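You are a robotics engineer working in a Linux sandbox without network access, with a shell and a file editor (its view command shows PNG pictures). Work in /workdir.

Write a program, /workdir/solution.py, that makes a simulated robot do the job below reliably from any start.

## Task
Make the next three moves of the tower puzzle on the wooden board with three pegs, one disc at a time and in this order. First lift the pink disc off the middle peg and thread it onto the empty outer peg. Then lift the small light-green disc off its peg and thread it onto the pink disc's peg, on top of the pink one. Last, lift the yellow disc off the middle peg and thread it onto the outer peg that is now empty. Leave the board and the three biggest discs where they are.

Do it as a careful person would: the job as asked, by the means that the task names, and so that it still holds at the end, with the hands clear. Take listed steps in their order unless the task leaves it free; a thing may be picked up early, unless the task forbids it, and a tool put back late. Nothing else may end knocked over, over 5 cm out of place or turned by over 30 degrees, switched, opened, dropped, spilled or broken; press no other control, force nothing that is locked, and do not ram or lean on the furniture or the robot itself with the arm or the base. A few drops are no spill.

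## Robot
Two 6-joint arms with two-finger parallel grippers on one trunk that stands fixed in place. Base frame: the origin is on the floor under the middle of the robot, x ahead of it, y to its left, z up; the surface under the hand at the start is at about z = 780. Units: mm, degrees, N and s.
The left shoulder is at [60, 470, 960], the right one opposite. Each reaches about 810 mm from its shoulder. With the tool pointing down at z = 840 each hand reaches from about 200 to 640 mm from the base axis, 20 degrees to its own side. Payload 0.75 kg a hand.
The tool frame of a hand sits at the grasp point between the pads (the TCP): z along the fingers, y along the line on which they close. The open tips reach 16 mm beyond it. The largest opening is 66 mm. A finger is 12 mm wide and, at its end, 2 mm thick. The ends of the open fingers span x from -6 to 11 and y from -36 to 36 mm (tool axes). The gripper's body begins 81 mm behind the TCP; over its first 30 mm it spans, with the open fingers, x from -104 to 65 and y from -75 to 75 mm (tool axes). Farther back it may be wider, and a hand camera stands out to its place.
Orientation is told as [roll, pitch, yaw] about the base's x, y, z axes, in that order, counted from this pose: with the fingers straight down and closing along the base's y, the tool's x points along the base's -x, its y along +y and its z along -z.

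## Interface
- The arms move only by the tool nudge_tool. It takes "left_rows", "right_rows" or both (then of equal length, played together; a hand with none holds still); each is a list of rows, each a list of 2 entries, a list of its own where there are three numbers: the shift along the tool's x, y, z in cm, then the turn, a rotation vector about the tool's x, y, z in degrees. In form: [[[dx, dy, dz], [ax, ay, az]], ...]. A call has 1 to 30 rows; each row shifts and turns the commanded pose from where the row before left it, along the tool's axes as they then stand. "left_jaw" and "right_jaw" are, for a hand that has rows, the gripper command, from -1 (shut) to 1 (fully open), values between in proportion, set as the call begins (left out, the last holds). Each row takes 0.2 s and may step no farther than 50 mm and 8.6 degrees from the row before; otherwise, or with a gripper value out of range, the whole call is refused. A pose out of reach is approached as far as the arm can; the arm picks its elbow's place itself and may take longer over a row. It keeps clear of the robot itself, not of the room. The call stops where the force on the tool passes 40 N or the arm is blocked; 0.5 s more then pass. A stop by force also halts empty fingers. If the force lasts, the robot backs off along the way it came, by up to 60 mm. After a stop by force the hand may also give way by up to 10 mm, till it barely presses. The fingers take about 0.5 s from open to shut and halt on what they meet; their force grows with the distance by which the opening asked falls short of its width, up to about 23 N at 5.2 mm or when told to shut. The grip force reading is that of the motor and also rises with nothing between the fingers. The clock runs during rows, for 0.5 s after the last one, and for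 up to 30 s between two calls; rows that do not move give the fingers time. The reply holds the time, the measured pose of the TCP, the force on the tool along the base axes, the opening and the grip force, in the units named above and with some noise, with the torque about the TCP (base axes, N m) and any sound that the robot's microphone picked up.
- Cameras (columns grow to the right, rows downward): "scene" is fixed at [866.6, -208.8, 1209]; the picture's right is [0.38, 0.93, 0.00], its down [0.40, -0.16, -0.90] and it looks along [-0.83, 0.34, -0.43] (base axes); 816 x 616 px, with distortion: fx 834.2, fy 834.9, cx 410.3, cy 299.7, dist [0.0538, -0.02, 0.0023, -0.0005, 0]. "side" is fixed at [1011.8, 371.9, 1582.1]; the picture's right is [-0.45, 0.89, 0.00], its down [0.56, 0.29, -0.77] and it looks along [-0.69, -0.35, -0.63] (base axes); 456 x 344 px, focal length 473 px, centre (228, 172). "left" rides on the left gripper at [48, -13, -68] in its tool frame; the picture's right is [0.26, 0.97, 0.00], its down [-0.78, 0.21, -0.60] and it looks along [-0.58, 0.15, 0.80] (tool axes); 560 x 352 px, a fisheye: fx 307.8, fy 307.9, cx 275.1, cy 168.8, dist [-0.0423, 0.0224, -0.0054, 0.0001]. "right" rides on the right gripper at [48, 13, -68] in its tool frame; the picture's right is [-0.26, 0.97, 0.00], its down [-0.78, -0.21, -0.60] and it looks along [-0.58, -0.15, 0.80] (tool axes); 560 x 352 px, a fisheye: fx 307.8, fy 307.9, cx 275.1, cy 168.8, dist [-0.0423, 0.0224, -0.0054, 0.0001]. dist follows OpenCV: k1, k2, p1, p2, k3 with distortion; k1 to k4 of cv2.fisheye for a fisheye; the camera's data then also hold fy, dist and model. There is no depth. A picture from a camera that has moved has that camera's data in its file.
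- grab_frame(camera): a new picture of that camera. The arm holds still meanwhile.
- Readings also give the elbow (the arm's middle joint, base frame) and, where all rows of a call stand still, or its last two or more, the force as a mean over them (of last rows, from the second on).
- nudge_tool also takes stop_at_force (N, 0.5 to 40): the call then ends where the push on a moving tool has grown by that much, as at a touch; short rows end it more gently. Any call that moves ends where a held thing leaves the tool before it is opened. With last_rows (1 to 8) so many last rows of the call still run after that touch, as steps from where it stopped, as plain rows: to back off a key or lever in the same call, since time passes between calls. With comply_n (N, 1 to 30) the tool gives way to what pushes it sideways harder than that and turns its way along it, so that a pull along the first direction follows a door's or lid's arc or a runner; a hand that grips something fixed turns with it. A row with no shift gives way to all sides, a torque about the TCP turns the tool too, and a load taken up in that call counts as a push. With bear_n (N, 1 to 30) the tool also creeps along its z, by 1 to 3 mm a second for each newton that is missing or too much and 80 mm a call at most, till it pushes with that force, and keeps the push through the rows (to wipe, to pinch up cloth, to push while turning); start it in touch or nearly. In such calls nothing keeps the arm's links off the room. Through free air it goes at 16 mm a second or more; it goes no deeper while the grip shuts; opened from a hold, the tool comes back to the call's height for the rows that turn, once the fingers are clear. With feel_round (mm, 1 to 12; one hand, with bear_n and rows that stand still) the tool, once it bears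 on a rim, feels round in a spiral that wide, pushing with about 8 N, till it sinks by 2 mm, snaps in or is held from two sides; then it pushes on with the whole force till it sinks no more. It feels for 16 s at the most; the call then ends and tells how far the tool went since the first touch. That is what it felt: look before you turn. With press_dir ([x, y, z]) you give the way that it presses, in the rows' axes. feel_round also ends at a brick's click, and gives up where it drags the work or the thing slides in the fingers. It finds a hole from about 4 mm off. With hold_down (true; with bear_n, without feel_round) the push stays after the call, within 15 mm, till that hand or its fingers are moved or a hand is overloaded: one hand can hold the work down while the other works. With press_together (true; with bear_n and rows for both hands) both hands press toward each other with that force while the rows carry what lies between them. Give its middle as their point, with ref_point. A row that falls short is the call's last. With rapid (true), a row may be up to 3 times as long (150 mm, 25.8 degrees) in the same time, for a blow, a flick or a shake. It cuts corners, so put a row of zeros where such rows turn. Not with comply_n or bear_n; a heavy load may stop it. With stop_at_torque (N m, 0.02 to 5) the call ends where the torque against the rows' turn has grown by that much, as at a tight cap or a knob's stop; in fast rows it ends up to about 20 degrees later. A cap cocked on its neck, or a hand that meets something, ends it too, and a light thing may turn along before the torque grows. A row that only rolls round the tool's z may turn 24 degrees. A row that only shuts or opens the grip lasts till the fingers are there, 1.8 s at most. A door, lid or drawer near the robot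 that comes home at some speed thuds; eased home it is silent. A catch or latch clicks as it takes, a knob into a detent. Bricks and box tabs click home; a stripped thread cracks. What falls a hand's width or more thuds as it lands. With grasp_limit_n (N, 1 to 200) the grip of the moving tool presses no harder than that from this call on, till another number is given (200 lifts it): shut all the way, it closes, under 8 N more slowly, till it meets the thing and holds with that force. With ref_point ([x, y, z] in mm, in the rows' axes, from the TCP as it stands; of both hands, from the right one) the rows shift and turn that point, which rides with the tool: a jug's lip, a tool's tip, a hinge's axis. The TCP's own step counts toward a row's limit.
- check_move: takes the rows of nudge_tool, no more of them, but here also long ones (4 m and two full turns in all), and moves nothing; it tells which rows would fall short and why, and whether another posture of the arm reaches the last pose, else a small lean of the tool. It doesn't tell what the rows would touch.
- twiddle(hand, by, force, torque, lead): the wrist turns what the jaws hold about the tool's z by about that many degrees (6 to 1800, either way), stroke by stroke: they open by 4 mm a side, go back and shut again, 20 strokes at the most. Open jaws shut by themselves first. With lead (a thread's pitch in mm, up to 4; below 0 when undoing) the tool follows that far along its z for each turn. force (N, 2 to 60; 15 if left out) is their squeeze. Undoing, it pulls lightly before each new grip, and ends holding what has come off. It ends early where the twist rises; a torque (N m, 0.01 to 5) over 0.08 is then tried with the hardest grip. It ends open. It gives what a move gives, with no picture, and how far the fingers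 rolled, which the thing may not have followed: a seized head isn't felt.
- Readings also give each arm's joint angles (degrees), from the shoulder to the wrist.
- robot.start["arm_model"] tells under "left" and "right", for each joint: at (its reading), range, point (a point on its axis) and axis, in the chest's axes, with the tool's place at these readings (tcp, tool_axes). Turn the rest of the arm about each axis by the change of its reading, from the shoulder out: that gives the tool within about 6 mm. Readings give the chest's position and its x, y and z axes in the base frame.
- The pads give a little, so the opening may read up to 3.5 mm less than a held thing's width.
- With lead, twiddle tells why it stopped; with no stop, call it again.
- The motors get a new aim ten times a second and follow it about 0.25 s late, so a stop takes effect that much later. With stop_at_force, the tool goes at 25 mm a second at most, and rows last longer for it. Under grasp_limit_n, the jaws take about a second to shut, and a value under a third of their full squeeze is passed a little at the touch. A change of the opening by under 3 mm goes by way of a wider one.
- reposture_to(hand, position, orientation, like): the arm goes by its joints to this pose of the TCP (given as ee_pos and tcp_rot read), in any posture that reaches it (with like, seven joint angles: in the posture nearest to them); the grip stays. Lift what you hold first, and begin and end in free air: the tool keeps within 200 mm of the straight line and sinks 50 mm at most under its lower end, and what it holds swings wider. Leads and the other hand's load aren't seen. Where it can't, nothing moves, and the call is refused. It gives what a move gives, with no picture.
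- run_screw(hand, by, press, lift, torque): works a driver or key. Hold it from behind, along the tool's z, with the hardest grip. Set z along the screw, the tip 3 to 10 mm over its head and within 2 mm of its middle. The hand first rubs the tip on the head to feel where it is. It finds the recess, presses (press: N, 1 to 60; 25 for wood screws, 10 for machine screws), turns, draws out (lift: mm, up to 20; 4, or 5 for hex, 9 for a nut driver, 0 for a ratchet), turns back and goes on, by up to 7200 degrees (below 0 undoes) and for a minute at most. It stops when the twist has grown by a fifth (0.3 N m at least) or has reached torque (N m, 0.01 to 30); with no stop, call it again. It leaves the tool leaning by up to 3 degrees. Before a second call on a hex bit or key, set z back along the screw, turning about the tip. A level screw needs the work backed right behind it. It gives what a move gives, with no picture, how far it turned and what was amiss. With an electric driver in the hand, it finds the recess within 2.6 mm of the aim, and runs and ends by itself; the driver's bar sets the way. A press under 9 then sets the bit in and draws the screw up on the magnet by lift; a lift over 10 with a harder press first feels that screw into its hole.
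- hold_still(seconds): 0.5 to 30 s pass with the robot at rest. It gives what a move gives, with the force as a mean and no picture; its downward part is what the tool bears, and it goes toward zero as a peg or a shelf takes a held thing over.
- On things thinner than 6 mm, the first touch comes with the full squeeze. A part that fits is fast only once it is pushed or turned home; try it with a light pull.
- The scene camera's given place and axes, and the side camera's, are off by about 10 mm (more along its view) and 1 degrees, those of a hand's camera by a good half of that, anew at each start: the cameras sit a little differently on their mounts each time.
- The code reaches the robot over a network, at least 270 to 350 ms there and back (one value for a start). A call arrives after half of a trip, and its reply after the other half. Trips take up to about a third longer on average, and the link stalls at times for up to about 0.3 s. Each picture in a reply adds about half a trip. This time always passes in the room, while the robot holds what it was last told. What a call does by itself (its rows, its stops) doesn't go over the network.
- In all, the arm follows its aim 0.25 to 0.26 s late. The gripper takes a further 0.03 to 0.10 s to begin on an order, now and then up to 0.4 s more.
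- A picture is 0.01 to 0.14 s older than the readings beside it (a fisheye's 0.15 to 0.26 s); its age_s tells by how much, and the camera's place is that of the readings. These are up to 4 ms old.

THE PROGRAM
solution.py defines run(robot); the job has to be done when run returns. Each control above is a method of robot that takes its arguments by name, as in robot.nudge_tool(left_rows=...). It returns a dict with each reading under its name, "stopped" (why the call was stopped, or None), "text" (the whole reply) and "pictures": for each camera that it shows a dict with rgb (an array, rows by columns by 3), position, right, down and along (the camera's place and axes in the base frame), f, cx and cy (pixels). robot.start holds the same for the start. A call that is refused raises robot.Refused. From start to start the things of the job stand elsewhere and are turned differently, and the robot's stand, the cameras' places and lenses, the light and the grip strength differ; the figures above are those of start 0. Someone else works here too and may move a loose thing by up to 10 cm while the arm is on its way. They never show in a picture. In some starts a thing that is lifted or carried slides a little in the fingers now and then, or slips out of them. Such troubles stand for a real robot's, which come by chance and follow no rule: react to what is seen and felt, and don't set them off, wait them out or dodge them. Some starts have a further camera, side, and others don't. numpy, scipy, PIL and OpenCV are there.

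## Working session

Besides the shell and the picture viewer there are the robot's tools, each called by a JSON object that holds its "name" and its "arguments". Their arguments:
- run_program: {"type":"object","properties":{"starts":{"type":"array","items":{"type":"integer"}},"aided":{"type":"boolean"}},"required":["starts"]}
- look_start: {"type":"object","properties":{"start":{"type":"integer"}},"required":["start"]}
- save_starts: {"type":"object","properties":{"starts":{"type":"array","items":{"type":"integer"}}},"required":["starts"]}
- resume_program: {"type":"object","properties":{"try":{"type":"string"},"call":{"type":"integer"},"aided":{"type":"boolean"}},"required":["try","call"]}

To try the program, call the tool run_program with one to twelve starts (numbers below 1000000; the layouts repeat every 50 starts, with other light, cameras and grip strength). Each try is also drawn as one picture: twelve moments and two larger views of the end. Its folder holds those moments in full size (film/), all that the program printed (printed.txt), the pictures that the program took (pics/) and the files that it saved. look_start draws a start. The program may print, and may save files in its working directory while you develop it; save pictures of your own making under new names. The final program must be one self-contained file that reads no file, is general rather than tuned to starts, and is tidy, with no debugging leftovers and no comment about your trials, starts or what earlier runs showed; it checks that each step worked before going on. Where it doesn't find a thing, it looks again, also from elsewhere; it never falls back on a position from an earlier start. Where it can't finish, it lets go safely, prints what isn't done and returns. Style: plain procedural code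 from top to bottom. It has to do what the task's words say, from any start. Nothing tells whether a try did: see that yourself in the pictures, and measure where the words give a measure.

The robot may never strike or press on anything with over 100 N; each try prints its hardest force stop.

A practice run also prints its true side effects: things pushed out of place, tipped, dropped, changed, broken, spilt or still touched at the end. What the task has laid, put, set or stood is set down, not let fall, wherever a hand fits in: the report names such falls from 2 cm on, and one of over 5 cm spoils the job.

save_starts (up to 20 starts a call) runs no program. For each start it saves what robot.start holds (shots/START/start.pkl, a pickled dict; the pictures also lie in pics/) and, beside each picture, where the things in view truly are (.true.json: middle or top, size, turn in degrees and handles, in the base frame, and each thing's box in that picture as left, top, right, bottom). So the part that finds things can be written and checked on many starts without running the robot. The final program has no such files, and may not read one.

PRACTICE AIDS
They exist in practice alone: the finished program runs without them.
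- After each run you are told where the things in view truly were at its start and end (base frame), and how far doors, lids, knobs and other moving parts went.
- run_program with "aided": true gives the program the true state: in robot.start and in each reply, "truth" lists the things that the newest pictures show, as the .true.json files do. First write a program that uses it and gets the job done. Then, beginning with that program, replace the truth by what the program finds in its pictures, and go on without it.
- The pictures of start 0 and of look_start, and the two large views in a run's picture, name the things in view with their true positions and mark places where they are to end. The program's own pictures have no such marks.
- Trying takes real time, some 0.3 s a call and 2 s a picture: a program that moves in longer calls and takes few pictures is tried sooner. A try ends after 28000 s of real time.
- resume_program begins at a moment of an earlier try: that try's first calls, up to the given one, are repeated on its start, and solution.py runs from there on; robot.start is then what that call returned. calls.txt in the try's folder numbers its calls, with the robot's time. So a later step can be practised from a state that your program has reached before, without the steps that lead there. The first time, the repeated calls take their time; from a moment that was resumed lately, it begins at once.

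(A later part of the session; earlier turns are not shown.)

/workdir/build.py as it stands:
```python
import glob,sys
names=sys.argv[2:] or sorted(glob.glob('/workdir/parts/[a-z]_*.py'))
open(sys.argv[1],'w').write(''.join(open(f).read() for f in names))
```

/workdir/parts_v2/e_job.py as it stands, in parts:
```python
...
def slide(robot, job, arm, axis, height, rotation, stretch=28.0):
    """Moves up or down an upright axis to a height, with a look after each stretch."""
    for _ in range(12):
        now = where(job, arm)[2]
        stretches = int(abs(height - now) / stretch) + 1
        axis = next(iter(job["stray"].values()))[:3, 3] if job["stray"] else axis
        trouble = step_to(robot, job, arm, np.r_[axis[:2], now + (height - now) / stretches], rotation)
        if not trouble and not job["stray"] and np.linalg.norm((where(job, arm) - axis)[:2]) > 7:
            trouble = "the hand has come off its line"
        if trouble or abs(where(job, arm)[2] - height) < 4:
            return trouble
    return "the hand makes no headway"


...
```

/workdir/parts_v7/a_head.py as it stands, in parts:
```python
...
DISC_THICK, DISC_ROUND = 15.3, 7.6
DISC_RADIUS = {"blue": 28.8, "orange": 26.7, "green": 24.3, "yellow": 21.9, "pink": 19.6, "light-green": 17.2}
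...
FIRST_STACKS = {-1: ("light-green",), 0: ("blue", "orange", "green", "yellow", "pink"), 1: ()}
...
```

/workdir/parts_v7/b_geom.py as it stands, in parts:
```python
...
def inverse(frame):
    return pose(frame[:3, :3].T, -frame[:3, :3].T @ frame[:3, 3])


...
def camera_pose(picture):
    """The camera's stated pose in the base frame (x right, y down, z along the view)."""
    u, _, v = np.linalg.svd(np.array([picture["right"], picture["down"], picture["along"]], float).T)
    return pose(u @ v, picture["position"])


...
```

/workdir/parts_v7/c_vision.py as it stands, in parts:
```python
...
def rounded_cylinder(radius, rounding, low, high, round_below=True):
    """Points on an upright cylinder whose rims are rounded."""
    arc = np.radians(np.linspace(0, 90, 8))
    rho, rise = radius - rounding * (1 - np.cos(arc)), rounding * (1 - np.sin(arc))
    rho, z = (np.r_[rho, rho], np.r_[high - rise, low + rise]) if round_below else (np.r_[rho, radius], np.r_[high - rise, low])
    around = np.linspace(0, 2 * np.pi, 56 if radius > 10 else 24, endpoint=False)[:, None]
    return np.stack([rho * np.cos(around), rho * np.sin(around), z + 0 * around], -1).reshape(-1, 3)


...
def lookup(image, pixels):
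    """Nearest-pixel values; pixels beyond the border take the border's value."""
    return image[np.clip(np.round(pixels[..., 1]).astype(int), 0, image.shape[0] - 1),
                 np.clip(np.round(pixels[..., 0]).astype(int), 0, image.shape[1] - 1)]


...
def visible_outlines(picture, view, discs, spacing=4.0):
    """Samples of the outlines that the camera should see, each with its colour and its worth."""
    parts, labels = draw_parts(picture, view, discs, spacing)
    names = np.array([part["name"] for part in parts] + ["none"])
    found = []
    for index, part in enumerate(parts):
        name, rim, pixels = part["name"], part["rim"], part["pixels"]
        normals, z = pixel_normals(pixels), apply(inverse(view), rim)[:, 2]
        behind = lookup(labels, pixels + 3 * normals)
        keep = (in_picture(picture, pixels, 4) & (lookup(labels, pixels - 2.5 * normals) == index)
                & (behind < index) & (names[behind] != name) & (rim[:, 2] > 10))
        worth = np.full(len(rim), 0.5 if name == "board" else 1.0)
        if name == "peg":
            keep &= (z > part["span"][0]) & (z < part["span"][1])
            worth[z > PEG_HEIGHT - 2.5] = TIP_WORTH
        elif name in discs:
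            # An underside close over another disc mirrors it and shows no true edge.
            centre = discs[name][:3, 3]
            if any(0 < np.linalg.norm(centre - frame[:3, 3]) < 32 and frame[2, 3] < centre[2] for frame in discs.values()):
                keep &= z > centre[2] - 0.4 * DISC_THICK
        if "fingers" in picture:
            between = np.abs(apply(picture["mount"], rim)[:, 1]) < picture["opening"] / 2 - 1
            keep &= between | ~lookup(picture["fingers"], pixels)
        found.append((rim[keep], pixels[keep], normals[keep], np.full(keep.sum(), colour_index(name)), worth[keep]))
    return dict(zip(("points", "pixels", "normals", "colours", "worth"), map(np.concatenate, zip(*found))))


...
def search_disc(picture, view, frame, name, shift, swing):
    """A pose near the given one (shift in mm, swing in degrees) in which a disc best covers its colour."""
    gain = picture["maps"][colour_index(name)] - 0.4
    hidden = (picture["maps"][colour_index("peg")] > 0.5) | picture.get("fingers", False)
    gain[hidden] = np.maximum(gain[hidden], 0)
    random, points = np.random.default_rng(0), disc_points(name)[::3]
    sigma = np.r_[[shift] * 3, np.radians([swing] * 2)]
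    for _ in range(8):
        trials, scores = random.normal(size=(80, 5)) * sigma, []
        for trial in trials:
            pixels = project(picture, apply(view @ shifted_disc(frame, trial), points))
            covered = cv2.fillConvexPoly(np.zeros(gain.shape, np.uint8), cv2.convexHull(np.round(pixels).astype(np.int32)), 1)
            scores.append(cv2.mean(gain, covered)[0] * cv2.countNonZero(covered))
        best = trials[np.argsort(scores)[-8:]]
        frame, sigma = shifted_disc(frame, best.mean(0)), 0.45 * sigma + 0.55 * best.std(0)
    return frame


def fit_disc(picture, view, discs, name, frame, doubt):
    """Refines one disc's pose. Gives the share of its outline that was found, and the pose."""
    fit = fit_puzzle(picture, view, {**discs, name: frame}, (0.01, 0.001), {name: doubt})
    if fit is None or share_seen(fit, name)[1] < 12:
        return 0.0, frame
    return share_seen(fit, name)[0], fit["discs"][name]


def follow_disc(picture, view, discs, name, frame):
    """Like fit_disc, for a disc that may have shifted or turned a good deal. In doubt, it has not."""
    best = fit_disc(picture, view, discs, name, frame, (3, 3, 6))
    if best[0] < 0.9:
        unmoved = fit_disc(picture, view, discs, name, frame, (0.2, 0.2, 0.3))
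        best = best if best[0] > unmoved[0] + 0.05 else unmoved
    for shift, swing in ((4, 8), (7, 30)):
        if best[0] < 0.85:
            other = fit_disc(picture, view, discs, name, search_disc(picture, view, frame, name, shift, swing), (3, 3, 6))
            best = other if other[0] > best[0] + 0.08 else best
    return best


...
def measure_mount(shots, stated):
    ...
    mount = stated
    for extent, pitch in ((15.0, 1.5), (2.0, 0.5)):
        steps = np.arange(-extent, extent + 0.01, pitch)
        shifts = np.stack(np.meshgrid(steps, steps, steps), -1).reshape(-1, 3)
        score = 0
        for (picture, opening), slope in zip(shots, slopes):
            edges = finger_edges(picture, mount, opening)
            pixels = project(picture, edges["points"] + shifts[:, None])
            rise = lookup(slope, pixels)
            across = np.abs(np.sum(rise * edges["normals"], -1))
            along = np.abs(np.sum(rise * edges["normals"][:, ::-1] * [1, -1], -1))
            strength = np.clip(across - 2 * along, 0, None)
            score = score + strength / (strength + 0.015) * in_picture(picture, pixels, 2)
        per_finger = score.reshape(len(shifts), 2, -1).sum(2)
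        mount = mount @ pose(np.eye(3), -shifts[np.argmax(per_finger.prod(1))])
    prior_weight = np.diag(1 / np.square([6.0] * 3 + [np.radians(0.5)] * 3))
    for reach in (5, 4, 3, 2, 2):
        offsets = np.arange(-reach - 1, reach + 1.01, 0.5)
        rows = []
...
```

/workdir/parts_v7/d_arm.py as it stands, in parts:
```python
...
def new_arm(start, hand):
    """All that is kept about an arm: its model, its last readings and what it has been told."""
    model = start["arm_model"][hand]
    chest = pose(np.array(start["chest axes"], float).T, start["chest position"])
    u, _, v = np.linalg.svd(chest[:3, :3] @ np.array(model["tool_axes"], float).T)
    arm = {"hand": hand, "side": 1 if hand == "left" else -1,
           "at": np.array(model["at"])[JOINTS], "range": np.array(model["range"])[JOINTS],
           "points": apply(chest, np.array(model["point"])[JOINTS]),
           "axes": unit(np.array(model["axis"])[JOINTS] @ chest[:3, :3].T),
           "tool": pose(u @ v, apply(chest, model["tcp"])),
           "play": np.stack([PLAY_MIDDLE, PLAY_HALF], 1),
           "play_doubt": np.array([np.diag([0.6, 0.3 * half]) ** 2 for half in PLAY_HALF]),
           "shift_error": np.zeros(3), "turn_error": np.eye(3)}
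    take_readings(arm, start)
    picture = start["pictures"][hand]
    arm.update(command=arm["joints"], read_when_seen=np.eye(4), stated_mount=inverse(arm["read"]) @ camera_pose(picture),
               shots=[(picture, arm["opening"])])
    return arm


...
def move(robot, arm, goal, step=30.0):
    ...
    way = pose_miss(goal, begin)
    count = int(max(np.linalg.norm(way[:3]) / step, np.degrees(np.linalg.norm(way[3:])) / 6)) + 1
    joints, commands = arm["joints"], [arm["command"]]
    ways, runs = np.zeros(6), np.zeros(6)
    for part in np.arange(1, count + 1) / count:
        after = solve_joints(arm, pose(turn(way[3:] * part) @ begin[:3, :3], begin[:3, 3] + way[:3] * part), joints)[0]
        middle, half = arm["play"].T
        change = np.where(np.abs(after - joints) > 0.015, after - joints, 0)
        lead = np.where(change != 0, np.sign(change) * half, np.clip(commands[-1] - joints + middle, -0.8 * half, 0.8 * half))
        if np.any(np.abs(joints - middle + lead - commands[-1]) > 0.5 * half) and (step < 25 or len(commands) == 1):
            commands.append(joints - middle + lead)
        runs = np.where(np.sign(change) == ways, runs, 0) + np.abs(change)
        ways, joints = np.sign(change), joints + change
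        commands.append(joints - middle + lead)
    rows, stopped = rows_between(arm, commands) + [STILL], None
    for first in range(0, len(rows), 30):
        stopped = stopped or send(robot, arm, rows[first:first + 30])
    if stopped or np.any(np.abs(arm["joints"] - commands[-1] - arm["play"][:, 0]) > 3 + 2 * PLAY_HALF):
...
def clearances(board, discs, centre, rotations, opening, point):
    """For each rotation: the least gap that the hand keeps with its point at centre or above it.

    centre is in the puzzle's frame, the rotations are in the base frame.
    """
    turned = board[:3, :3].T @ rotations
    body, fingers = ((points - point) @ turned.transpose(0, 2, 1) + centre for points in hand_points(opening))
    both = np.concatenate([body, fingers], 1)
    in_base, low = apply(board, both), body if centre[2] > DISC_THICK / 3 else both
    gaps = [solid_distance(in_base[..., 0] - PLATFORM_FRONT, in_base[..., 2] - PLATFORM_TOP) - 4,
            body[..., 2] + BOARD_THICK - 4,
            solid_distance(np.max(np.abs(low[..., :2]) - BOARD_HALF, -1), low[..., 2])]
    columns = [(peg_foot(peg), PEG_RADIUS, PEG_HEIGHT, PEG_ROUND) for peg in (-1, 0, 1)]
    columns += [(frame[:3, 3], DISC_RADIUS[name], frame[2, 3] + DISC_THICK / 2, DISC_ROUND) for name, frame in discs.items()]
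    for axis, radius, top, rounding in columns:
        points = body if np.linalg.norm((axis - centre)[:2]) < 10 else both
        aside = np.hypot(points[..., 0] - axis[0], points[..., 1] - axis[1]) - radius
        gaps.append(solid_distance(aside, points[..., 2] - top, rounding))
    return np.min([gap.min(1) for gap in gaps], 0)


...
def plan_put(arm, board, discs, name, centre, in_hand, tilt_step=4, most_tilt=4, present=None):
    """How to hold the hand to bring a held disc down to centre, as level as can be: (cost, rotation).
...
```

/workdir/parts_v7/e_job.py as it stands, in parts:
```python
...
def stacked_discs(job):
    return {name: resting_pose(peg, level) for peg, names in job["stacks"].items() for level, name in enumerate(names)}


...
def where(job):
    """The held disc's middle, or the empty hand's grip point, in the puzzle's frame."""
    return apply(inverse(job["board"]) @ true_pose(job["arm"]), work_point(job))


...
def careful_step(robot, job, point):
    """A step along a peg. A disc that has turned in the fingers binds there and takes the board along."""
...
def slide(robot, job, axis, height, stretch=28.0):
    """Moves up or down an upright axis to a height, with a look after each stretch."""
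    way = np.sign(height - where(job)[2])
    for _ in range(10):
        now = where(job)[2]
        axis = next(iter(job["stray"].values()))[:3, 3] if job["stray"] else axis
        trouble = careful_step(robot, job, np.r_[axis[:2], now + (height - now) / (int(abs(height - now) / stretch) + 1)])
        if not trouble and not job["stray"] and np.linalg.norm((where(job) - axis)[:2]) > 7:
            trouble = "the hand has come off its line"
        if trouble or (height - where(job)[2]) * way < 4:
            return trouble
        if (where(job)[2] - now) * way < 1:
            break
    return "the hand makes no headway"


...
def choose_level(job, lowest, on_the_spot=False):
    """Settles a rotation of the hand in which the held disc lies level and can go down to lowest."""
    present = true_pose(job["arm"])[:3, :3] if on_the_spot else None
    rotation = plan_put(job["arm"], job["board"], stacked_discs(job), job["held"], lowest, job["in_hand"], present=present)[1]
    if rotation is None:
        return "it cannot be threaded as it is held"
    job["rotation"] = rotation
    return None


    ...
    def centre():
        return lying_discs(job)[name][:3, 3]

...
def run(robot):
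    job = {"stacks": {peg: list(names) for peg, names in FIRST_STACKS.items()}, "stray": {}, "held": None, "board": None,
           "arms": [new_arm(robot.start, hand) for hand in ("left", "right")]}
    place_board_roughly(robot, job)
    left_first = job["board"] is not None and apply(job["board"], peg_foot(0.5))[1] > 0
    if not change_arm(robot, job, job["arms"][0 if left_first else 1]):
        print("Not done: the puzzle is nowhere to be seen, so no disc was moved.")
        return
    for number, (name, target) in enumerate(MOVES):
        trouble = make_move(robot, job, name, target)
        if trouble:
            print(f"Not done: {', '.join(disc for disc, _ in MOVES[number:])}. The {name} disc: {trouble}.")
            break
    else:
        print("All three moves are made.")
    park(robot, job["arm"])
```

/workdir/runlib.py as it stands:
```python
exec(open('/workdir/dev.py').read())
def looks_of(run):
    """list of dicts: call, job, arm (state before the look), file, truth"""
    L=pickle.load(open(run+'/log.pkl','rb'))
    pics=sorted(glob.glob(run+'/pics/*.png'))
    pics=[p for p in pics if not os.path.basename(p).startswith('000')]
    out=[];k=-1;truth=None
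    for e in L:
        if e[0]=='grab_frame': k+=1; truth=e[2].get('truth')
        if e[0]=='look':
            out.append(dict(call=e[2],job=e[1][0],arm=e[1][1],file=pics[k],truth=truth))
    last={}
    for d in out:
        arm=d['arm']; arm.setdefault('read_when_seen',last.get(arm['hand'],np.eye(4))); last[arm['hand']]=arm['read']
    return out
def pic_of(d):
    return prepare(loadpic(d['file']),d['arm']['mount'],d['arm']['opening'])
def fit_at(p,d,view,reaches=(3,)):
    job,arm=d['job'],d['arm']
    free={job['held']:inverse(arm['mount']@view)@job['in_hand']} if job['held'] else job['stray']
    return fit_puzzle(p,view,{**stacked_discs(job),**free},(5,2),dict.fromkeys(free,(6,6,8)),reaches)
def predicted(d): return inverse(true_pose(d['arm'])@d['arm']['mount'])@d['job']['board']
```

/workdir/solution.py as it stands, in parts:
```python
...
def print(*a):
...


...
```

```bash
cd /workdir && python3 - <<'E'
def sub(f,a,b):
    s=open(f).read(); assert s.count(a)==1,(f,a); open(f,'w').write(s.replace(a,b))
c,d,e='parts/c_vision.py','parts/d_arm.py','parts/e_job.py'
sub(c,'''    rho, rise = radius - rounding * (1 - np.cos(arc)), rounding * (1 - np.sin(arc))
    rho, z = (np.r_[rho, rho], np.r_[high - rise, low + rise]) if round_below else (np.r_[rho, radius], np.r_[high - rise, low])
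''','''    rho, depth = radius - rounding * (1 - np.cos(arc)), rounding * (1 - np.sin(arc))
    rho, z = np.r_[rho, rho if round_below else radius], np.r_[high - depth, low + depth if round_below else low]
''')
sub(c,'''            if any(0 < np.linalg.norm(centre - frame[:3, 3]) < 32 and frame[2, 3] < centre[2] for frame in discs.values()):
''','''            if any(np.linalg.norm(centre - frame[:3, 3]) < 32 and frame[2, 3] < centre[2] for frame in discs.values()):
''')
sub(c,'''            covered = cv2.fillConvexPoly(np.zeros(gain.shape, np.uint8), cv2.convexHull(np.round(pixels).astype(np.int32)), 1)
''','''            hull = cv2.convexHull(np.round(pixels).astype(np.int32))
            covered = cv2.fillConvexPoly(np.zeros(gain.shape, np.uint8), hull, 1)
''')
sub(c,'''            other = fit_disc(picture, view, discs, name, search_disc(picture, view, frame, name, shift, swing), (3, 3, 6))
''','''            guess = search_disc(picture, view, frame, name, shift, swing)
            other = fit_disc(picture, view, discs, name, guess, (3, 3, 6))
''')
sub(c,'''            rise = lookup(slope, pixels)
            across = np.abs(np.sum(rise * edges["normals"], -1))
            along = np.abs(np.sum(rise * edges''','''            gradient = lookup(slope, pixels)
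            across = np.abs(np.sum(gradient * edges["normals"], -1))
            along = np.abs(np.sum(gradient * edges''')
sub(d,'''    arm.update(command=arm["joints"], read_when_seen=np.eye(4), stated_mount=inverse(arm["read"]) @ camera_pose(picture),
               shots=[(picture, arm["opening"])])
''','''    arm.update(command=arm["joints"], read_when_seen=np.eye(4), shots=[(picture, arm["opening"])],
               stated_mount=inverse(arm["read"]) @ camera_pose(picture))
''')
sub(d,'''        lead = np.where(change != 0, np.sign(change) * half, np.clip(commands[-1] - joints + middle, -0.8 * half, 0.8 * half))
''','''        resting = np.clip(commands[-1] - joints + middle, -0.8 * half, 0.8 * half)
        lead = np.where(change != 0, np.sign(change) * half, resting)
''')
sub(d,'''    columns += [(frame[:3, 3], DISC_RADIUS[name], frame[2, 3] + DISC_THICK / 2, DISC_ROUND) for name, frame in discs.items()]
''','''    columns += [(frame[:3, 3], DISC_RADIUS[name], frame[2, 3] + DISC_THICK / 2, DISC_ROUND)
                for name, frame in discs.items()]
''')
sub(e,'''        trouble = careful_step(robot, job, np.r_[axis[:2], now + (height - now) / (int(abs(height - now) / stretch) + 1)])
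''','''        stretches = int(abs(height - now) / stretch) + 1
        trouble = careful_step(robot, job, np.r_[axis[:2], now + (height - now) / stretches])
''')
sub(e,'''    rotation = plan_put(job["arm"], job["board"], stacked_discs(job), job["held"], lowest, job["in_hand"], present=present)[1]
''','''    _, rotation = plan_put(job["arm"], job["board"], stacked_discs(job), job["held"], lowest, job["in_hand"],
                           present=present)
''')
sub(e,'''    job = {"stacks": {peg: list(names) for peg, names in FIRST_STACKS.items()}, "stray": {}, "held": None, "board": None,
           "arms": [new_arm''','''    job = {"stacks": {peg: list(names) for peg, names in FIRST_STACKS.items()}, "stray": {}, "held": None,
           "board": None, "arms": [new_arm''')
E
awk 'length>120{print FILENAME": "FNR}' parts/[a-e]_*.py
python3 build.py solution.py parts/a_head.py parts/b_geom.py parts/c_vision.py parts/d_arm.py parts/e_job.py
python3 - <<'E'
import numpy as np,glob
new={};exec(open('/workdir/solution.py').read(),new)
old={};exec(''.join(open(f).read() for f in sorted(glob.glob('/workdir/parts_v7/[a-e]_*.py'))),old)
for a in ((5.4,4.7,0,130,False),(19.6,7.6,-7.6,7.6,True),(3,1,-12,0)):
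    print(np.abs(new['rounded_cylinder'](*a)-old['rounded_cylinder'](*a)).max())
E
python3 evalexp.py parts 2026,60 1; grep -n "open(\|import\|truth\|pickle\|print(" solution.py; wc -l solution.py
```

```text
0.0
0.0
0.0
parts gain 1.0 n 142 [0.91 0.95 0.9  0.97 0.96 0.97 0.98 0.85] tips 0.98 nocredit 0 [] disc low 0 err95 0.3 max 1.7 80ms
7:import cv2
8:import numpy as np
9:from scipy.spatial.transform import Rotation
1414:            print(f"The {name} disc: {trouble}.")
1446:        print("Not done: the puzzle is nowhere to be seen, so no disc was moved.")
1451:            print(f"Not done: {', '.join(disc for disc, _ in MOVES[number:])}. The {name} disc: {trouble}.")
1454:        print("All three moves are made.")
1455 solution.py
```

{"name": "run_program", "arguments": {"starts": [5047,5048,5136,5203,5301,5406,5508,5611,5712,5815,5917,6019]}}

```text
start 5047: the program ran to its end; ended at 252 s after 166 calls; force stops 0; side effects: none; picture: runs/026_start5047/film.png
truly, at the start (base frame, mm): pink disc middle [381.0, 25.0, 861.0], turned -22.0 degrees; left peg top [384.0, 93.0, 792.0], turned -92.0 degrees; small green disc middle [378.0, -43.0, 800.0], turned -90.0 degrees; yellow disc middle [382.0, 25.0, 846.0], turned -39.0 degrees; right peg top [378.0, -43.0, 792.0], turned -92.0 degrees; large green disc middle [381.0, 25.0, 831.0], turned -56.0 degrees; orange disc middle [381.0, 25.0, 815.0], turned -73.0 degrees; blue disc middle [381.0, 24.0, 800.0], turned -90.0 degrees; wooden peg board middle [381.0, 25.0, 852.0], turned -92.0 degrees; terminal cover middle [553.0, 267.0, 816.0], turned to -0.0 degrees (shut 0.0, open 85.0); red stop button middle [580.0, 373.0, 869.0], slid to 0.0 (shut 0.0, open 4.0); power unit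 middle [623.0, 314.0, 818.0], turned -90.0 degrees; black capacitor middle [685.0, 358.0, 863.0], turned -90.0 degrees; mains cord middle [673.0, -71.0, 783.0]
truly, at the end (base frame, mm): pink disc middle [386.0, 94.0, 800.0], turned -40.0 degrees; left peg top [387.0, 94.0, 792.0], turned -93.0 degrees; small green disc middle [387.0, 96.0, 815.0], turned -106.0 degrees; yellow disc middle [381.0, -40.0, 800.0], turned -30.0 degrees; right peg top [380.0, -42.0, 792.0], turned -93.0 degrees; red stop button middle [580.0, 373.0, 869.0], slid to 0.0 (shut 0.0, open 4.0); terminal cover middle [553.0, 267.0, 816.0], turned to -0.0 degrees (shut 0.0, open 85.0); black capacitor middle [685.0, 358.0, 863.0], turned -90.0 degrees; power unit middle [623.0, 314.0, 818.0], turned -90.0 degrees; servo drive middle [667.0, 531.0, 819.0], turned -98.0 degrees
truly, parts that move: terminal cover turns from 0 (shut) to 85 (open) degrees: -0 at the start, -0 to -0 on the way, -0 at the end; red stop button slides from 0 (shut) to 4 (open) mm: 0 at the start, 0 to 0 on the way, 0 at the end
All three moves are made.

start 5048: the program ran to its end; ended at 256 s after 171 calls; force stops 0; side effects: none; picture: runs/026_start5048/film.png
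truly, at the start (base frame, mm): pink disc middle [421.0, -24.0, 861.0], turned -22.0 degrees; left peg top [424.0, 44.0, 792.0], turned -92.0 degrees; small green disc middle [418.0, -92.0, 800.0], turned -90.0 degrees; yellow disc middle [421.0, -25.0, 846.0], turned -39.0 degrees; right peg top [418.0, -92.0, 792.0], turned -92.0 degrees; large green disc middle [421.0, -24.0, 831.0], turned -56.0 degrees; orange disc middle [421.0, -24.0, 815.0], turned -73.0 degrees; blue disc middle [421.0, -25.0, 800.0], turned -90.0 degrees; wooden peg board middle [421.0, -24.0, 852.0], turned -92.0 degrees; terminal cover middle [553.0, 267.0, 816.0], turned to -0.0 degrees (shut 0.0, open 85.0)
truly, at the end (base frame, mm): pink disc middle [422.0, 42.0, 800.0], turned -39.0 degrees; left peg top [423.0, 42.0, 792.0], turned -93.0 degrees; small green disc middle [421.0, 41.0, 815.0], turned -106.0 degrees; yellow disc middle [417.0, -94.0, 800.0], turned -25.0 degrees; right peg top [415.0, -94.0, 792.0], turned -93.0 degrees; red stop button middle [580.0, 373.0, 869.0], slid to 0.0 (shut 0.0, open 4.0); terminal cover middle [553.0, 267.0, 816.0], turned to -0.0 degrees (shut 0.0, open 85.0); power unit middle [623.0, 314.0, 818.0], turned -90.0 degrees; servo drive middle [667.0, 531.0, 819.0], turned -98.0 degrees
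truly, parts that move: terminal cover turns from 0 (shut) to 85 (open) degrees: -0 at the start, -0 to -0 on the way, -0 at the end; red stop button slides from 0 (shut) to 4 (open) mm: 0 at the start, 0 to 0 on the way, 0 at the end
The pink disc: it has turned in the fingers.
All three moves are made.

start 5136: the program ran to its end; ended at 247 s after 164 calls; force stops 0; side effects: none; picture: runs/026_start5136/film.png
truly, at the start (base frame, mm): pink disc middle [421.0, -179.0, 861.0], turned -22.0 degrees; left peg top [424.0, -111.0, 792.0], turned -92.0 degrees; small green disc middle [418.0, -247.0, 800.0], turned -90.0 degrees; yellow disc middle [421.0, -180.0, 846.0], turned -39.0 degrees; right peg top [418.0, -247.0, 792.0], turned -92.0 degrees; large green disc middle [421.0, -179.0, 831.0], turned -56.0 degrees; orange disc middle [421.0, -179.0, 815.0], turned -73.0 degrees; blue disc middle [421.0, -180.0, 800.0], turned -90.0 degrees; wooden peg board middle [421.0, -179.0, 852.0], turned -92.0 degrees; terminal cover middle [553.0, 217.0, 816.0], turned to -0.0 degrees (shut 0.0, open 85.0)
truly, at the end (base frame, mm): pink disc middle [424.0, -114.0, 800.0], turned -51.0 degrees; left peg top [423.0, -113.0, 792.0], turned -92.0 degrees; small green disc middle [424.0, -113.0, 815.0], turned -116.0 degrees; yellow disc middle [418.0, -251.0, 800.0], turned 16.0 degrees; right peg top [418.0, -250.0, 792.0], turned -92.0 degrees; large green disc middle [421.0, -182.0, 831.0], turned -56.0 degrees; orange disc middle [421.0, -181.0, 815.0], turned -73.0 degrees; blue disc middle [420.0, -182.0, 800.0], turned -90.0 degrees; wooden peg board middle [421.0, -182.0, 852.0], turned -92.0 degrees; terminal cover middle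 [553.0, 217.0, 816.0], turned to -0.0 degrees (shut 0.0, open 85.0); black capacitor middle [685.0, 308.0, 863.0], turned -90.0 degrees; servo drive middle [667.0, 481.0, 819.0], turned -98.0 degrees; power unit middle [623.0, 264.0, 818.0], turned -90.0 degrees
truly, parts that move: terminal cover turns from 0 (shut) to 85 (open) degrees: -0 at the start, -0 to -0 on the way, -0 at the end; red stop button slides from 0 (shut) to 4 (open) mm: 0 at the start, 0 to 0 on the way, 0 at the end
All three moves are made.

start 5203: the program ran to its end; ended at 238 s after 167 calls; force stops 0; side effects: none; picture: runs/026_start5203/film.png
truly, at the start (base frame, mm): pink disc middle [258.0, 75.0, 861.0], turned -22.0 degrees; left peg top [261.0, 143.0, 792.0], turned -92.0 degrees; small green disc middle [255.0, 7.0, 800.0], turned -90.0 degrees; yellow disc middle [258.0, 75.0, 846.0], turned -39.0 degrees; right peg top [255.0, 7.0, 792.0], turned -92.0 degrees; large green disc middle [258.0, 75.0, 831.0], turned -56.0 degrees; orange disc middle [258.0, 75.0, 815.0], turned -73.0 degrees; blue disc middle [258.0, 74.0, 800.0], turned -90.0 degrees; wooden peg board middle [258.0, 75.0, 852.0], turned -92.0 degrees; terminal cover middle [553.0, 317.0, 816.0], turned to -0.0 degrees (shut 0.0, open 85.0); mains cord middle [673.0, -21.0, 783.0]; red stop button middle [580.0, 423.0, 869.0], slid to 0.0 (shut 0.0, open 4.0); power unit middle [623.0, 364.0, 818.0], turned -90.0 degrees
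truly, at the end (base frame, mm): pink disc middle [264.0, 146.0, 800.0], turned -35.0 degrees; left peg top [262.0, 145.0, 792.0], turned -93.0 degrees; small green disc middle [263.0, 146.0, 815.0], turned -122.0 degrees; yellow disc middle [256.0, 9.0, 800.0], turned -15.0 degrees; right peg top [256.0, 9.0, 792.0], turned -93.0 degrees; terminal cover middle [553.0, 317.0, 816.0], turned to -0.0 degrees (shut 0.0, open 85.0); power unit middle [623.0, 364.0, 818.0], turned -90.0 degrees; large green disc middle [260.0, 77.0, 831.0], turned -56.0 degrees; orange disc middle [260.0, 78.0, 815.0], turned -73.0 degrees; blue disc middle [259.0, 77.0, 800.0], turned -90.0 degrees; wooden peg board middle [259.0, 77.0, 852.0], turned -93.0 degrees
truly, parts that move: terminal cover turns from 0 (shut) to 85 (open) degrees: -0 at the start, -0 to -0 on the way, -0 at the end; red stop button slides from 0 (shut) to 4 (open) mm: 0 at the start, 0 to 0 on the way, 0 at the end
All three moves are made.

start 5301: the program ran to its end; ended at 254 s after 170 calls; force stops 0; side effects: none; picture: runs/026_start5301/film.png
truly, at the start (base frame, mm): pink disc middle [379.0, 25.0, 861.0], turned -22.0 degrees; left peg top [382.0, 93.0, 792.0], turned -92.0 degrees; small green disc middle [376.0, -43.0, 800.0], turned -90.0 degrees; yellow disc middle [380.0, 25.0, 846.0], turned -39.0 degrees; right peg top [376.0, -43.0, 792.0], turned -92.0 degrees; large green disc middle [379.0, 25.0, 831.0], turned -56.0 degrees; orange disc middle [379.0, 25.0, 815.0], turned -73.0 degrees; blue disc middle [379.0, 24.0, 800.0], turned -90.0 degrees; wooden peg board middle [379.0, 25.0, 852.0], turned -92.0 degrees; terminal cover middle [553.0,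 267.0, 816.0], turned to -0.0 degrees (shut 0.0, open 85.0); power unit middle [623.0, 314.0, 818.0], turned -90.0 degrees; mains cord middle [673.0, -71.0, 783.0]
truly, at the end (base frame, mm): pink disc middle [382.0, 93.0, 800.0], turned -41.0 degrees; left peg top [382.0, 93.0, 792.0], turned -92.0 degrees; small green disc middle [382.0, 93.0, 815.0], turned -112.0 degrees; yellow disc middle [378.0, -42.0, 800.0], turned -34.0 degrees; right peg top [377.0, -43.0, 792.0], turned -92.0 degrees; red stop button middle [580.0, 373.0, 869.0], slid to 0.0 (shut 0.0, open 4.0); terminal cover middle [553.0, 267.0, 816.0], turned to -0.0 degrees (shut 0.0, open 85.0); power unit middle [623.0, 314.0, 818.0], turned -90.0 degrees; servo drive middle [667.0, 531.0, 819.0], turned -98.0 degrees
truly, parts that move: terminal cover turns from 0 (shut) to 85 (open) degrees: -0 at the start, -0 to -0 on the way, -0 at the end; red stop button slides from 0 (shut) to 4 (open) mm: 0 at the start, 0 to 0 on the way, 0 at the end
All three moves are made.

start 5406: the program ran to its end; ended at 239 s after 172 calls; force stops 0; side effects: none; picture: runs/026_start5406/film.png
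truly, at the start (base frame, mm): pink disc middle [421.0, -78.0, 861.0], turned -22.0 degrees; left peg top [424.0, -10.0, 792.0], turned -92.0 degrees; small green disc middle [418.0, -146.0, 800.0], turned -90.0 degrees; yellow disc middle [422.0, -78.0, 846.0], turned -39.0 degrees; right peg top [418.0, -146.0, 792.0], turned -92.0 degrees; large green disc middle [421.0, -78.0, 831.0], turned -56.0 degrees; orange disc middle [421.0, -78.0, 815.0], turned -73.0 degrees; blue disc middle [421.0, -79.0, 800.0], turned -90.0 degrees; wooden peg board middle [421.0, -78.0, 852.0], turned -92.0 degrees; mains cord middle [673.0, -71.0, 783.0]; mains plug middle [695.0, -308.0, 678.0], turned 0.0 degrees; terminal cover middle [553.0, 267.0, 816.0], turned to -0.0 degrees (shut 0.0, open 85.0)
truly, at the end (base frame, mm): pink disc middle [424.0, -10.0, 800.0], turned -37.0 degrees; left peg top [424.0, -9.0, 792.0], turned -92.0 degrees; small green disc middle [424.0, -9.0, 815.0], turned -117.0 degrees; yellow disc middle [419.0, -147.0, 800.0], turned -25.0 degrees; right peg top [418.0, -145.0, 792.0], turned -92.0 degrees; red stop button middle [580.0, 373.0, 869.0], slid to 0.0 (shut 0.0, open 4.0); terminal cover middle [553.0, 267.0, 816.0], turned to -0.0 degrees (shut 0.0, open 85.0); black capacitor middle [685.0, 358.0, 863.0], turned -90.0 degrees; servo plug middle [660.0, 482.0, 821.0], turned -8.0 degrees; power unit middle [623.0, 314.0, 818.0], turned -90.0 degrees; large green disc middle [421.0, -78.0, 831.0], turned -56.0 degrees; orange disc middle [421.0, -77.0, 815.0], turned -73.0 degrees; servo drive middle [667.0, 531.0, 819.0], turned -98.0 degrees; blue disc middle [421.0, -78.0, 800.0], turned -90.0 degrees; wooden peg board middle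 [421.0, -77.0, 852.0], turned -92.0 degrees
truly, parts that move: terminal cover turns from 0 (shut) to 85 (open) degrees: -0 at the start, -0 to -0 on the way, -0 at the end; red stop button slides from 0 (shut) to 4 (open) mm: 0 at the start, 0 to 0 on the way, 0 at the end
All three moves are made.

start 5508: the program ran to its end; ended at 254 s after 167 calls; force stops 0; side effects: none; picture: runs/026_start5508/film.png
truly, at the start (base frame, mm): pink disc middle [421.0, -96.0, 861.0], turned -22.0 degrees; left peg top [424.0, -28.0, 792.0], turned -92.0 degrees; small green disc middle [418.0, -164.0, 800.0], turned -90.0 degrees; yellow disc middle [422.0, -96.0, 846.0], turned -39.0 degrees; right peg top [418.0, -164.0, 792.0], turned -92.0 degrees; large green disc middle [421.0, -96.0, 831.0], turned -56.0 degrees; orange disc middle [421.0, -96.0, 815.0], turned -73.0 degrees; blue disc middle [421.0, -97.0, 800.0], turned -90.0 degrees; wooden peg board middle [421.0, -96.0, 852.0], turned -92.0 degrees; terminal cover middle [553.0, 217.0, 816.0], turned to -0.0 degrees (shut 0.0, open 85.0); red stop button middle [580.0, 323.0, 869.0], slid to 0.0 (shut 0.0, open 4.0)
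truly, at the end (base frame, mm): pink disc middle [424.0, -28.0, 800.0], turned -42.0 degrees; left peg top [424.0, -27.0, 792.0], turned -92.0 degrees; small green disc middle [424.0, -28.0, 815.0], turned -115.0 degrees; yellow disc middle [419.0, -162.0, 800.0], turned -29.0 degrees; right peg top [418.0, -163.0, 792.0], turned -92.0 degrees; red stop button middle [580.0, 323.0, 869.0], slid to 0.0 (shut 0.0, open 4.0); terminal cover middle [553.0, 217.0, 816.0], turned to -0.0 degrees (shut 0.0, open 85.0); large green disc middle [421.0, -95.0, 831.0], turned -56.0 degrees; orange disc middle [421.0, -95.0, 815.0], turned -73.0 degrees; servo drive middle [667.0, 481.0, 819.0], turned -98.0 degrees; black capacitor middle [685.0, 308.0, 863.0], turned -90.0 degrees; blue disc middle [421.0, -96.0, 800.0], turned -90.0 degrees; wooden peg board middle [421.0, -95.0, 852.0], turned -92.0 degrees; power unit middle [623.0, 264.0, 818.0], turned -90.0 degrees
truly, parts that move: terminal cover turns from 0 (shut) to 85 (open) degrees: -0 at the start, -0 to -0 on the way, -0 at the end; red stop button slides from 0 (shut) to 4 (open) mm: 0 at the start, 0 to 0 on the way, 0 at the end
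All three moves are made.

start 5611: the program ran to its end; ended at 247 s after 163 calls; force stops 0; side effects: none; picture: runs/026_start5611/film.png
truly, at the start (base frame, mm): pink disc middle [421.0, 75.0, 861.0], turned -22.0 degrees; left peg top [424.0, 143.0, 792.0], turned -92.0 degrees; small green disc middle [418.0, 7.0, 800.0], turned -90.0 degrees; yellow disc middle [422.0, 75.0, 846.0], turned -39.0 degrees; right peg top [418.0, 7.0, 792.0], turned -92.0 degrees; large green disc middle [421.0, 75.0, 831.0], turned -56.0 degrees; orange disc middle [421.0, 75.0, 815.0], turned -73.0 degrees; blue disc middle [421.0, 74.0, 800.0], turned -90.0 degrees; wooden peg board middle [421.0, 75.0, 852.0], turned -92.0 degrees; terminal cover middle [553.0, 267.0, 816.0], turned to -0.0 degrees (shut 0.0, open 85.0); red stop button middle [580.0, 373.0, 869.0], slid to 0.0 (shut 0.0, open 4.0); power unit middle [623.0, 314.0, 818.0], turned -90.0 degrees; mains cord middle [673.0, -71.0, 783.0]; black capacitor middle [685.0, 358.0, 863.0], turned -90.0 degrees
truly, at the end (base frame, mm): pink disc middle [423.0, 143.0, 800.0], turned -37.0 degrees; left peg top [422.0, 144.0, 792.0], turned -92.0 degrees; small green disc middle [421.0, 145.0, 815.0], turned -115.0 degrees; yellow disc middle [417.0, 9.0, 800.0], turned -24.0 degrees; right peg top [417.0, 8.0, 792.0], turned -92.0 degrees; red stop button middle [580.0, 373.0, 869.0], slid to 0.0 (shut 0.0, open 4.0); terminal cover middle [553.0, 267.0, 816.0], turned to -0.0 degrees (shut 0.0, open 85.0); power unit middle [623.0, 314.0, 818.0], turned -90.0 degrees; large green disc middle [419.0, 76.0, 831.0], turned -56.0 degrees; orange disc middle [420.0, 76.0, 815.0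], turned -73.0 degrees; servo drive middle [667.0, 531.0, 819.0], turned -98.0 degrees; blue disc middle [419.0, 75.0, 800.0], turned -90.0 degrees; wooden peg board middle [420.0, 76.0, 852.0], turned -92.0 degrees
truly, parts that move: terminal cover turns from 0 (shut) to 85 (open) degrees: -0 at the start, -0 to -0 on the way, -0 at the end; red stop button slides from 0 (shut) to 4 (open) mm: 0 at the start, 0 to 0 on the way, 0 at the end
All three moves are made.

start 5712: the program ran to its end; ended at 252 s after 167 calls; force stops 0; side effects: none; picture: runs/026_start5712/film.png
truly, at the start (base frame, mm): pink disc middle [421.0, -60.0, 861.0], turned -22.0 degrees; left peg top [424.0, 8.0, 792.0], turned -92.0 degrees; small green disc middle [418.0, -128.0, 800.0], turned -90.0 degrees; yellow disc middle [422.0, -60.0, 846.0], turned -39.0 degrees; right peg top [418.0, -128.0, 792.0], turned -92.0 degrees; large green disc middle [421.0, -60.0, 831.0], turned -56.0 degrees; orange disc middle [421.0, -60.0, 815.0], turned -73.0 degrees; blue disc middle [421.0, -61.0, 800.0], turned -90.0 degrees; wooden peg board middle [421.0, -60.0, 852.0], turned -92.0 degrees; terminal cover middle [553.0, 317.0, 816.0], turned to -0.0 degrees (shut 0.0, open 85.0); red stop button middle [580.0, 423.0, 869.0], slid to 0.0 (shut 0.0, open 4.0); mains cord middle [673.0, -21.0, 783.0]
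truly, at the end (base frame, mm): pink disc middle [425.0, 6.0, 800.0], turned -34.0 degrees; left peg top [425.0, 8.0, 792.0], turned -93.0 degrees; small green disc middle [424.0, 6.0, 815.0], turned -116.0 degrees; yellow disc middle [419.0, -128.0, 800.0], turned -29.0 degrees; right peg top [417.0, -128.0, 792.0], turned -93.0 degrees; red stop button middle [580.0, 423.0, 869.0], slid to 0.0 (shut 0.0, open 4.0); terminal cover middle [553.0, 317.0, 816.0], turned to -0.0 degrees (shut 0.0, open 85.0); power unit middle [623.0, 364.0, 818.0], turned -90.0 degrees; black capacitor middle [685.0, 408.0, 863.0], turned -90.0 degrees; large green disc middle [421.0, -60.0, 831.0], turned -57.0 degrees; orange disc middle [421.0, -59.0, 815.0], turned -74.0 degrees
truly, parts that move: terminal cover turns from 0 (shut) to 85 (open) degrees: -0 at the start, -0 to -0 on the way, -0 at the end; red stop button slides from 0 (shut) to 4 (open) mm: 0 at the start, 0 to 0 on the way, 0 at the end
All three moves are made.

start 5815: the program ran to its end; ended at 398 s after 255 calls; force stops 0; side effects: none; picture: runs/026_start5815/film.png
truly, at the start (base frame, mm): pink disc middle [421.0, 4.0, 861.0], turned -22.0 degrees; left peg top [424.0, 72.0, 792.0], turned -92.0 degrees; small green disc middle [418.0, -64.0, 800.0], turned -90.0 degrees; yellow disc middle [422.0, 3.0, 846.0], turned -39.0 degrees; right peg top [418.0, -64.0, 792.0], turned -92.0 degrees; large green disc middle [421.0, 4.0, 831.0], turned -56.0 degrees; orange disc middle [422.0, 4.0, 815.0], turned -73.0 degrees; blue disc middle [421.0, 3.0, 800.0], turned -90.0 degrees; wooden peg board middle [421.0, 4.0, 852.0], turned -92.0 degrees; terminal cover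 middle [553.0, 317.0, 816.0], turned to -0.0 degrees (shut 0.0, open 85.0); red stop button middle [581.0, 423.0, 869.0], slid to 0.0 (shut 0.0, open 4.0); mains cord middle [673.0, -21.0, 783.0]
truly, at the end (base frame, mm): pink disc middle [421.0, 72.0, 800.0], turned -29.0 degrees; left peg top [421.0, 72.0, 792.0], turned -92.0 degrees; small green disc middle [421.0, 71.0, 815.0], turned -98.0 degrees; yellow disc middle [417.0, -64.0, 800.0], turned -24.0 degrees; right peg top [417.0, -64.0, 792.0], turned -92.0 degrees; red stop button middle [581.0, 423.0, 869.0], slid to 0.0 (shut 0.0, open 4.0); terminal cover middle [553.0, 317.0, 816.0], turned to -0.0 degrees (shut 0.0, open 85.0); black capacitor middle [685.0, 408.0, 863.0], turned -90.0 degrees; power unit middle [623.0, 364.0, 818.0], turned -90.0 degrees; servo plug middle [660.0, 531.0, 821.0], turned -8.0 degrees; small grey parts bag middle [642.0, 511.0, 786.0]; servo drive middle [667.0, 581.0, 819.0], turned -98.0 degrees
truly, parts that move: terminal cover turns from 0 (shut) to 85 (open) degrees: -0 at the start, -0 to -0 on the way, -0 at the end; red stop button slides from 0 (shut) to 4 (open) mm: 0 at the start, 0 to 0 on the way, 0 at the end
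The light-green disc: the board has been moved.
The light-green disc: the board has been moved.
The light-green disc: the board has been moved.
The light-green disc: the board has been moved.
The light-green disc: the board has been moved.
The light-green disc: the board has been moved.
The yellow disc: the board has been moved.
All three moves are made.

start 5917: the program ran to its end; ended at 264 s after 171 calls; force stops 0; side effects: none; picture: runs/026_start5917/film.png
truly, at the start (base frame, mm): pink disc middle [421.0, 35.0, 861.0], turned -22.0 degrees; left peg top [424.0, 103.0, 792.0], turned -92.0 degrees; small green disc middle [418.0, -33.0, 800.0], turned -90.0 degrees; yellow disc middle [422.0, 35.0, 846.0], turned -39.0 degrees; right peg top [418.0, -33.0, 792.0], turned -92.0 degrees; large green disc middle [421.0, 35.0, 831.0], turned -56.0 degrees; orange disc middle [421.0, 35.0, 815.0], turned -73.0 degrees; blue disc middle [421.0, 34.0, 800.0], turned -90.0 degrees; wooden peg board middle [421.0, 35.0, 852.0], turned -92.0 degrees; mains cord middle [673.0, 29.0, 783.0]
truly, at the end (base frame, mm): pink disc middle [423.0, 102.0, 800.0], turned -41.0 degrees; left peg top [424.0, 102.0, 792.0], turned -92.0 degrees; small green disc middle [423.0, 101.0, 815.0], turned -106.0 degrees; yellow disc middle [418.0, -35.0, 800.0], turned -35.0 degrees; right peg top [419.0, -34.0, 792.0], turned -92.0 degrees; red stop button middle [580.0, 473.0, 869.0], slid to 0.0 (shut 0.0, open 4.0); terminal cover middle [553.0, 367.0, 816.0], turned to -0.0 degrees (shut 0.0, open 85.0); power unit middle [623.0, 414.0, 818.0], turned -90.0 degrees; black capacitor middle [685.0, 458.0, 863.0], turned -90.0 degrees; servo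 plug middle [660.0, 582.0, 821.0], turned -8.0 degrees; small grey parts bag middle [642.0, 561.0, 786.0]
truly, parts that move: terminal cover turns from 0 (shut) to 85 (open) degrees: -0 at the start, -0 to -0 on the way, -0 at the end; red stop button slides from 0 (shut) to 4 (open) mm: 0 at the start, 0 to 0 on the way, 0 at the end
All three moves are made.

start 6019: the program ran to its end; ended at 236 s after 157 calls; force stops 0; side effects: none; picture: runs/026_start6019/film.png
truly, at the start (base frame, mm): pink disc middle [340.0, 75.0, 861.0], turned -22.0 degrees; left peg top [343.0, 143.0, 792.0], turned -92.0 degrees; small green disc middle [337.0, 7.0, 800.0], turned -90.0 degrees; yellow disc middle [341.0, 74.0, 846.0], turned -39.0 degrees; right peg top [337.0, 7.0, 792.0], turned -92.0 degrees; large green disc middle [340.0, 75.0, 831.0], turned -56.0 degrees; orange disc middle [341.0, 75.0, 815.0], turned -73.0 degrees; blue disc middle [340.0, 74.0, 800.0], turned -90.0 degrees; wooden peg board middle [340.0, 75.0, 852.0], turned -92.0 degrees; terminal cover middle [553.0, 317.0, 816.0], turned to -0.0 degrees (shut 0.0, open 85.0); mains cord middle [673.0, -21.0, 783.0]; red stop button middle [581.0, 423.0, 869.0], slid to 0.0 (shut 0.0, open 4.0)
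truly, at the end (base frame, mm): pink disc middle [344.0, 142.0, 800.0], turned -40.0 degrees; left peg top [343.0, 142.0, 792.0], turned -92.0 degrees; small green disc middle [343.0, 142.0, 815.0], turned -118.0 degrees; yellow disc middle [338.0, 4.0, 800.0], turned -9.0 degrees; right peg top [338.0, 6.0, 792.0], turned -92.0 degrees; red stop button middle [581.0, 423.0, 869.0], slid to 0.0 (shut 0.0, open 4.0); terminal cover middle [553.0, 317.0, 816.0], turned to -0.0 degrees (shut 0.0, open 85.0); power unit middle [623.0, 364.0, 818.0], turned -90.0 degrees; black capacitor middle [685.0, 408.0, 863.0], turned -90.0 degrees; large green disc middle [340.0, 74.0, 831.0], turned -56.0 degrees; orange disc middle [341.0, 74.0, 815.0], turned -73.0 degrees; blue disc middle [340.0, 73.0, 800.0], turned -90.0 degrees; wooden peg board middle [340.0, 74.0, 852.0], turned -92.0 degrees; servo drive middle [667.0, 581.0, 819.0], turned -98.0 degrees
truly, parts that move: terminal cover turns from 0 (shut) to 85 (open) degrees: -0 at the start, -0 to -0 on the way, -0 at the end; red stop button slides from 0 (shut) to 4 (open) mm: 0 at the start, 0 to 0 on the way, 0 at the end
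All three moves are made.
```

```bash
cd /workdir; cp solution.py final_v1.py; ls runs/026_start5815 | head; ls runs/026_start5815/pics | wc -l; head -5 runs/026_start5815/calls.txt | cut -c1-200; cat show.py | head -30
```

```text
calls.txt
film
film.png
pics
printed.txt
solution.py
218
1 0.2 s grab_frame
2 4.4 s nudge_tool
3 6.4 s nudge_tool
4 6.8 s grab_frame
5 9.3 s nudge_tool
exec(open('/workdir/runlib.py').read())
ims=[]
for a in sys.argv[1:]:
    run,calls=a.split(':'); calls=[int(c) for c in calls.split(',')]
    for d in looks_of(glob.glob('runs/'+run)[-1]):
        if d['call'] in calls:
            p=pic_of(d); v=track_board(p,d['job'],d['arm'])
            fit=fit_at(p,d,predicted(d),(10,6,4,3,3)) if v is None else fit_at(p,d,v)
            im=draw(p,fit,1.15,gamma=0.75); cv2.putText(im,'%s #%d %s'%(run,d['call'],'ok' if v is not None else 'NO'),(5,395),0,0.6,(255,255,0),2); ims.append(im)
grid(ims,3)
```

View /workdir/runs/026_start5815/film.png

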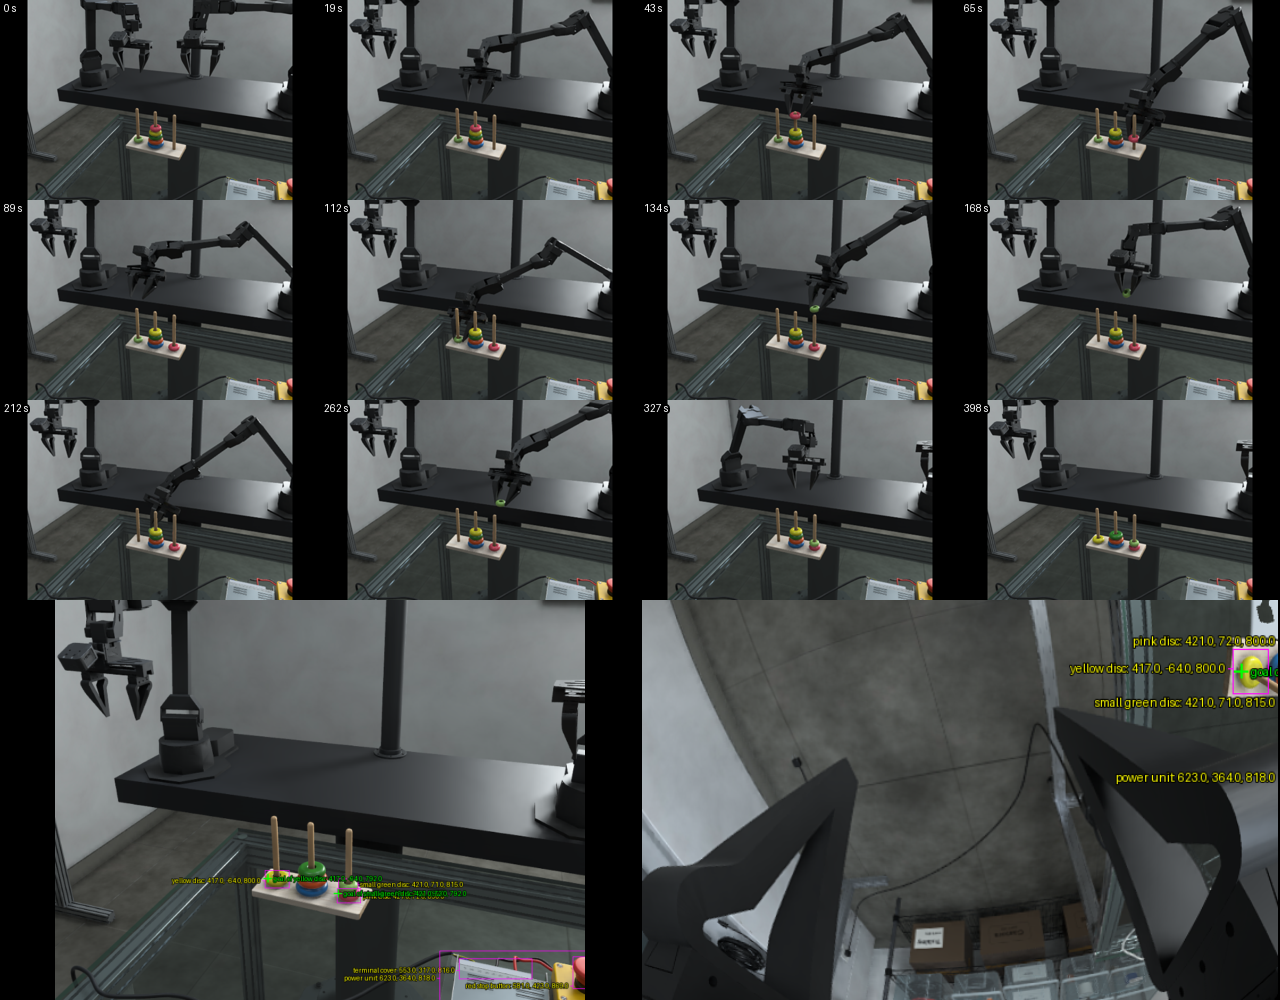

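```bash
cd /workdir && python3 build.py solution.py
```

```text
(no output)
```

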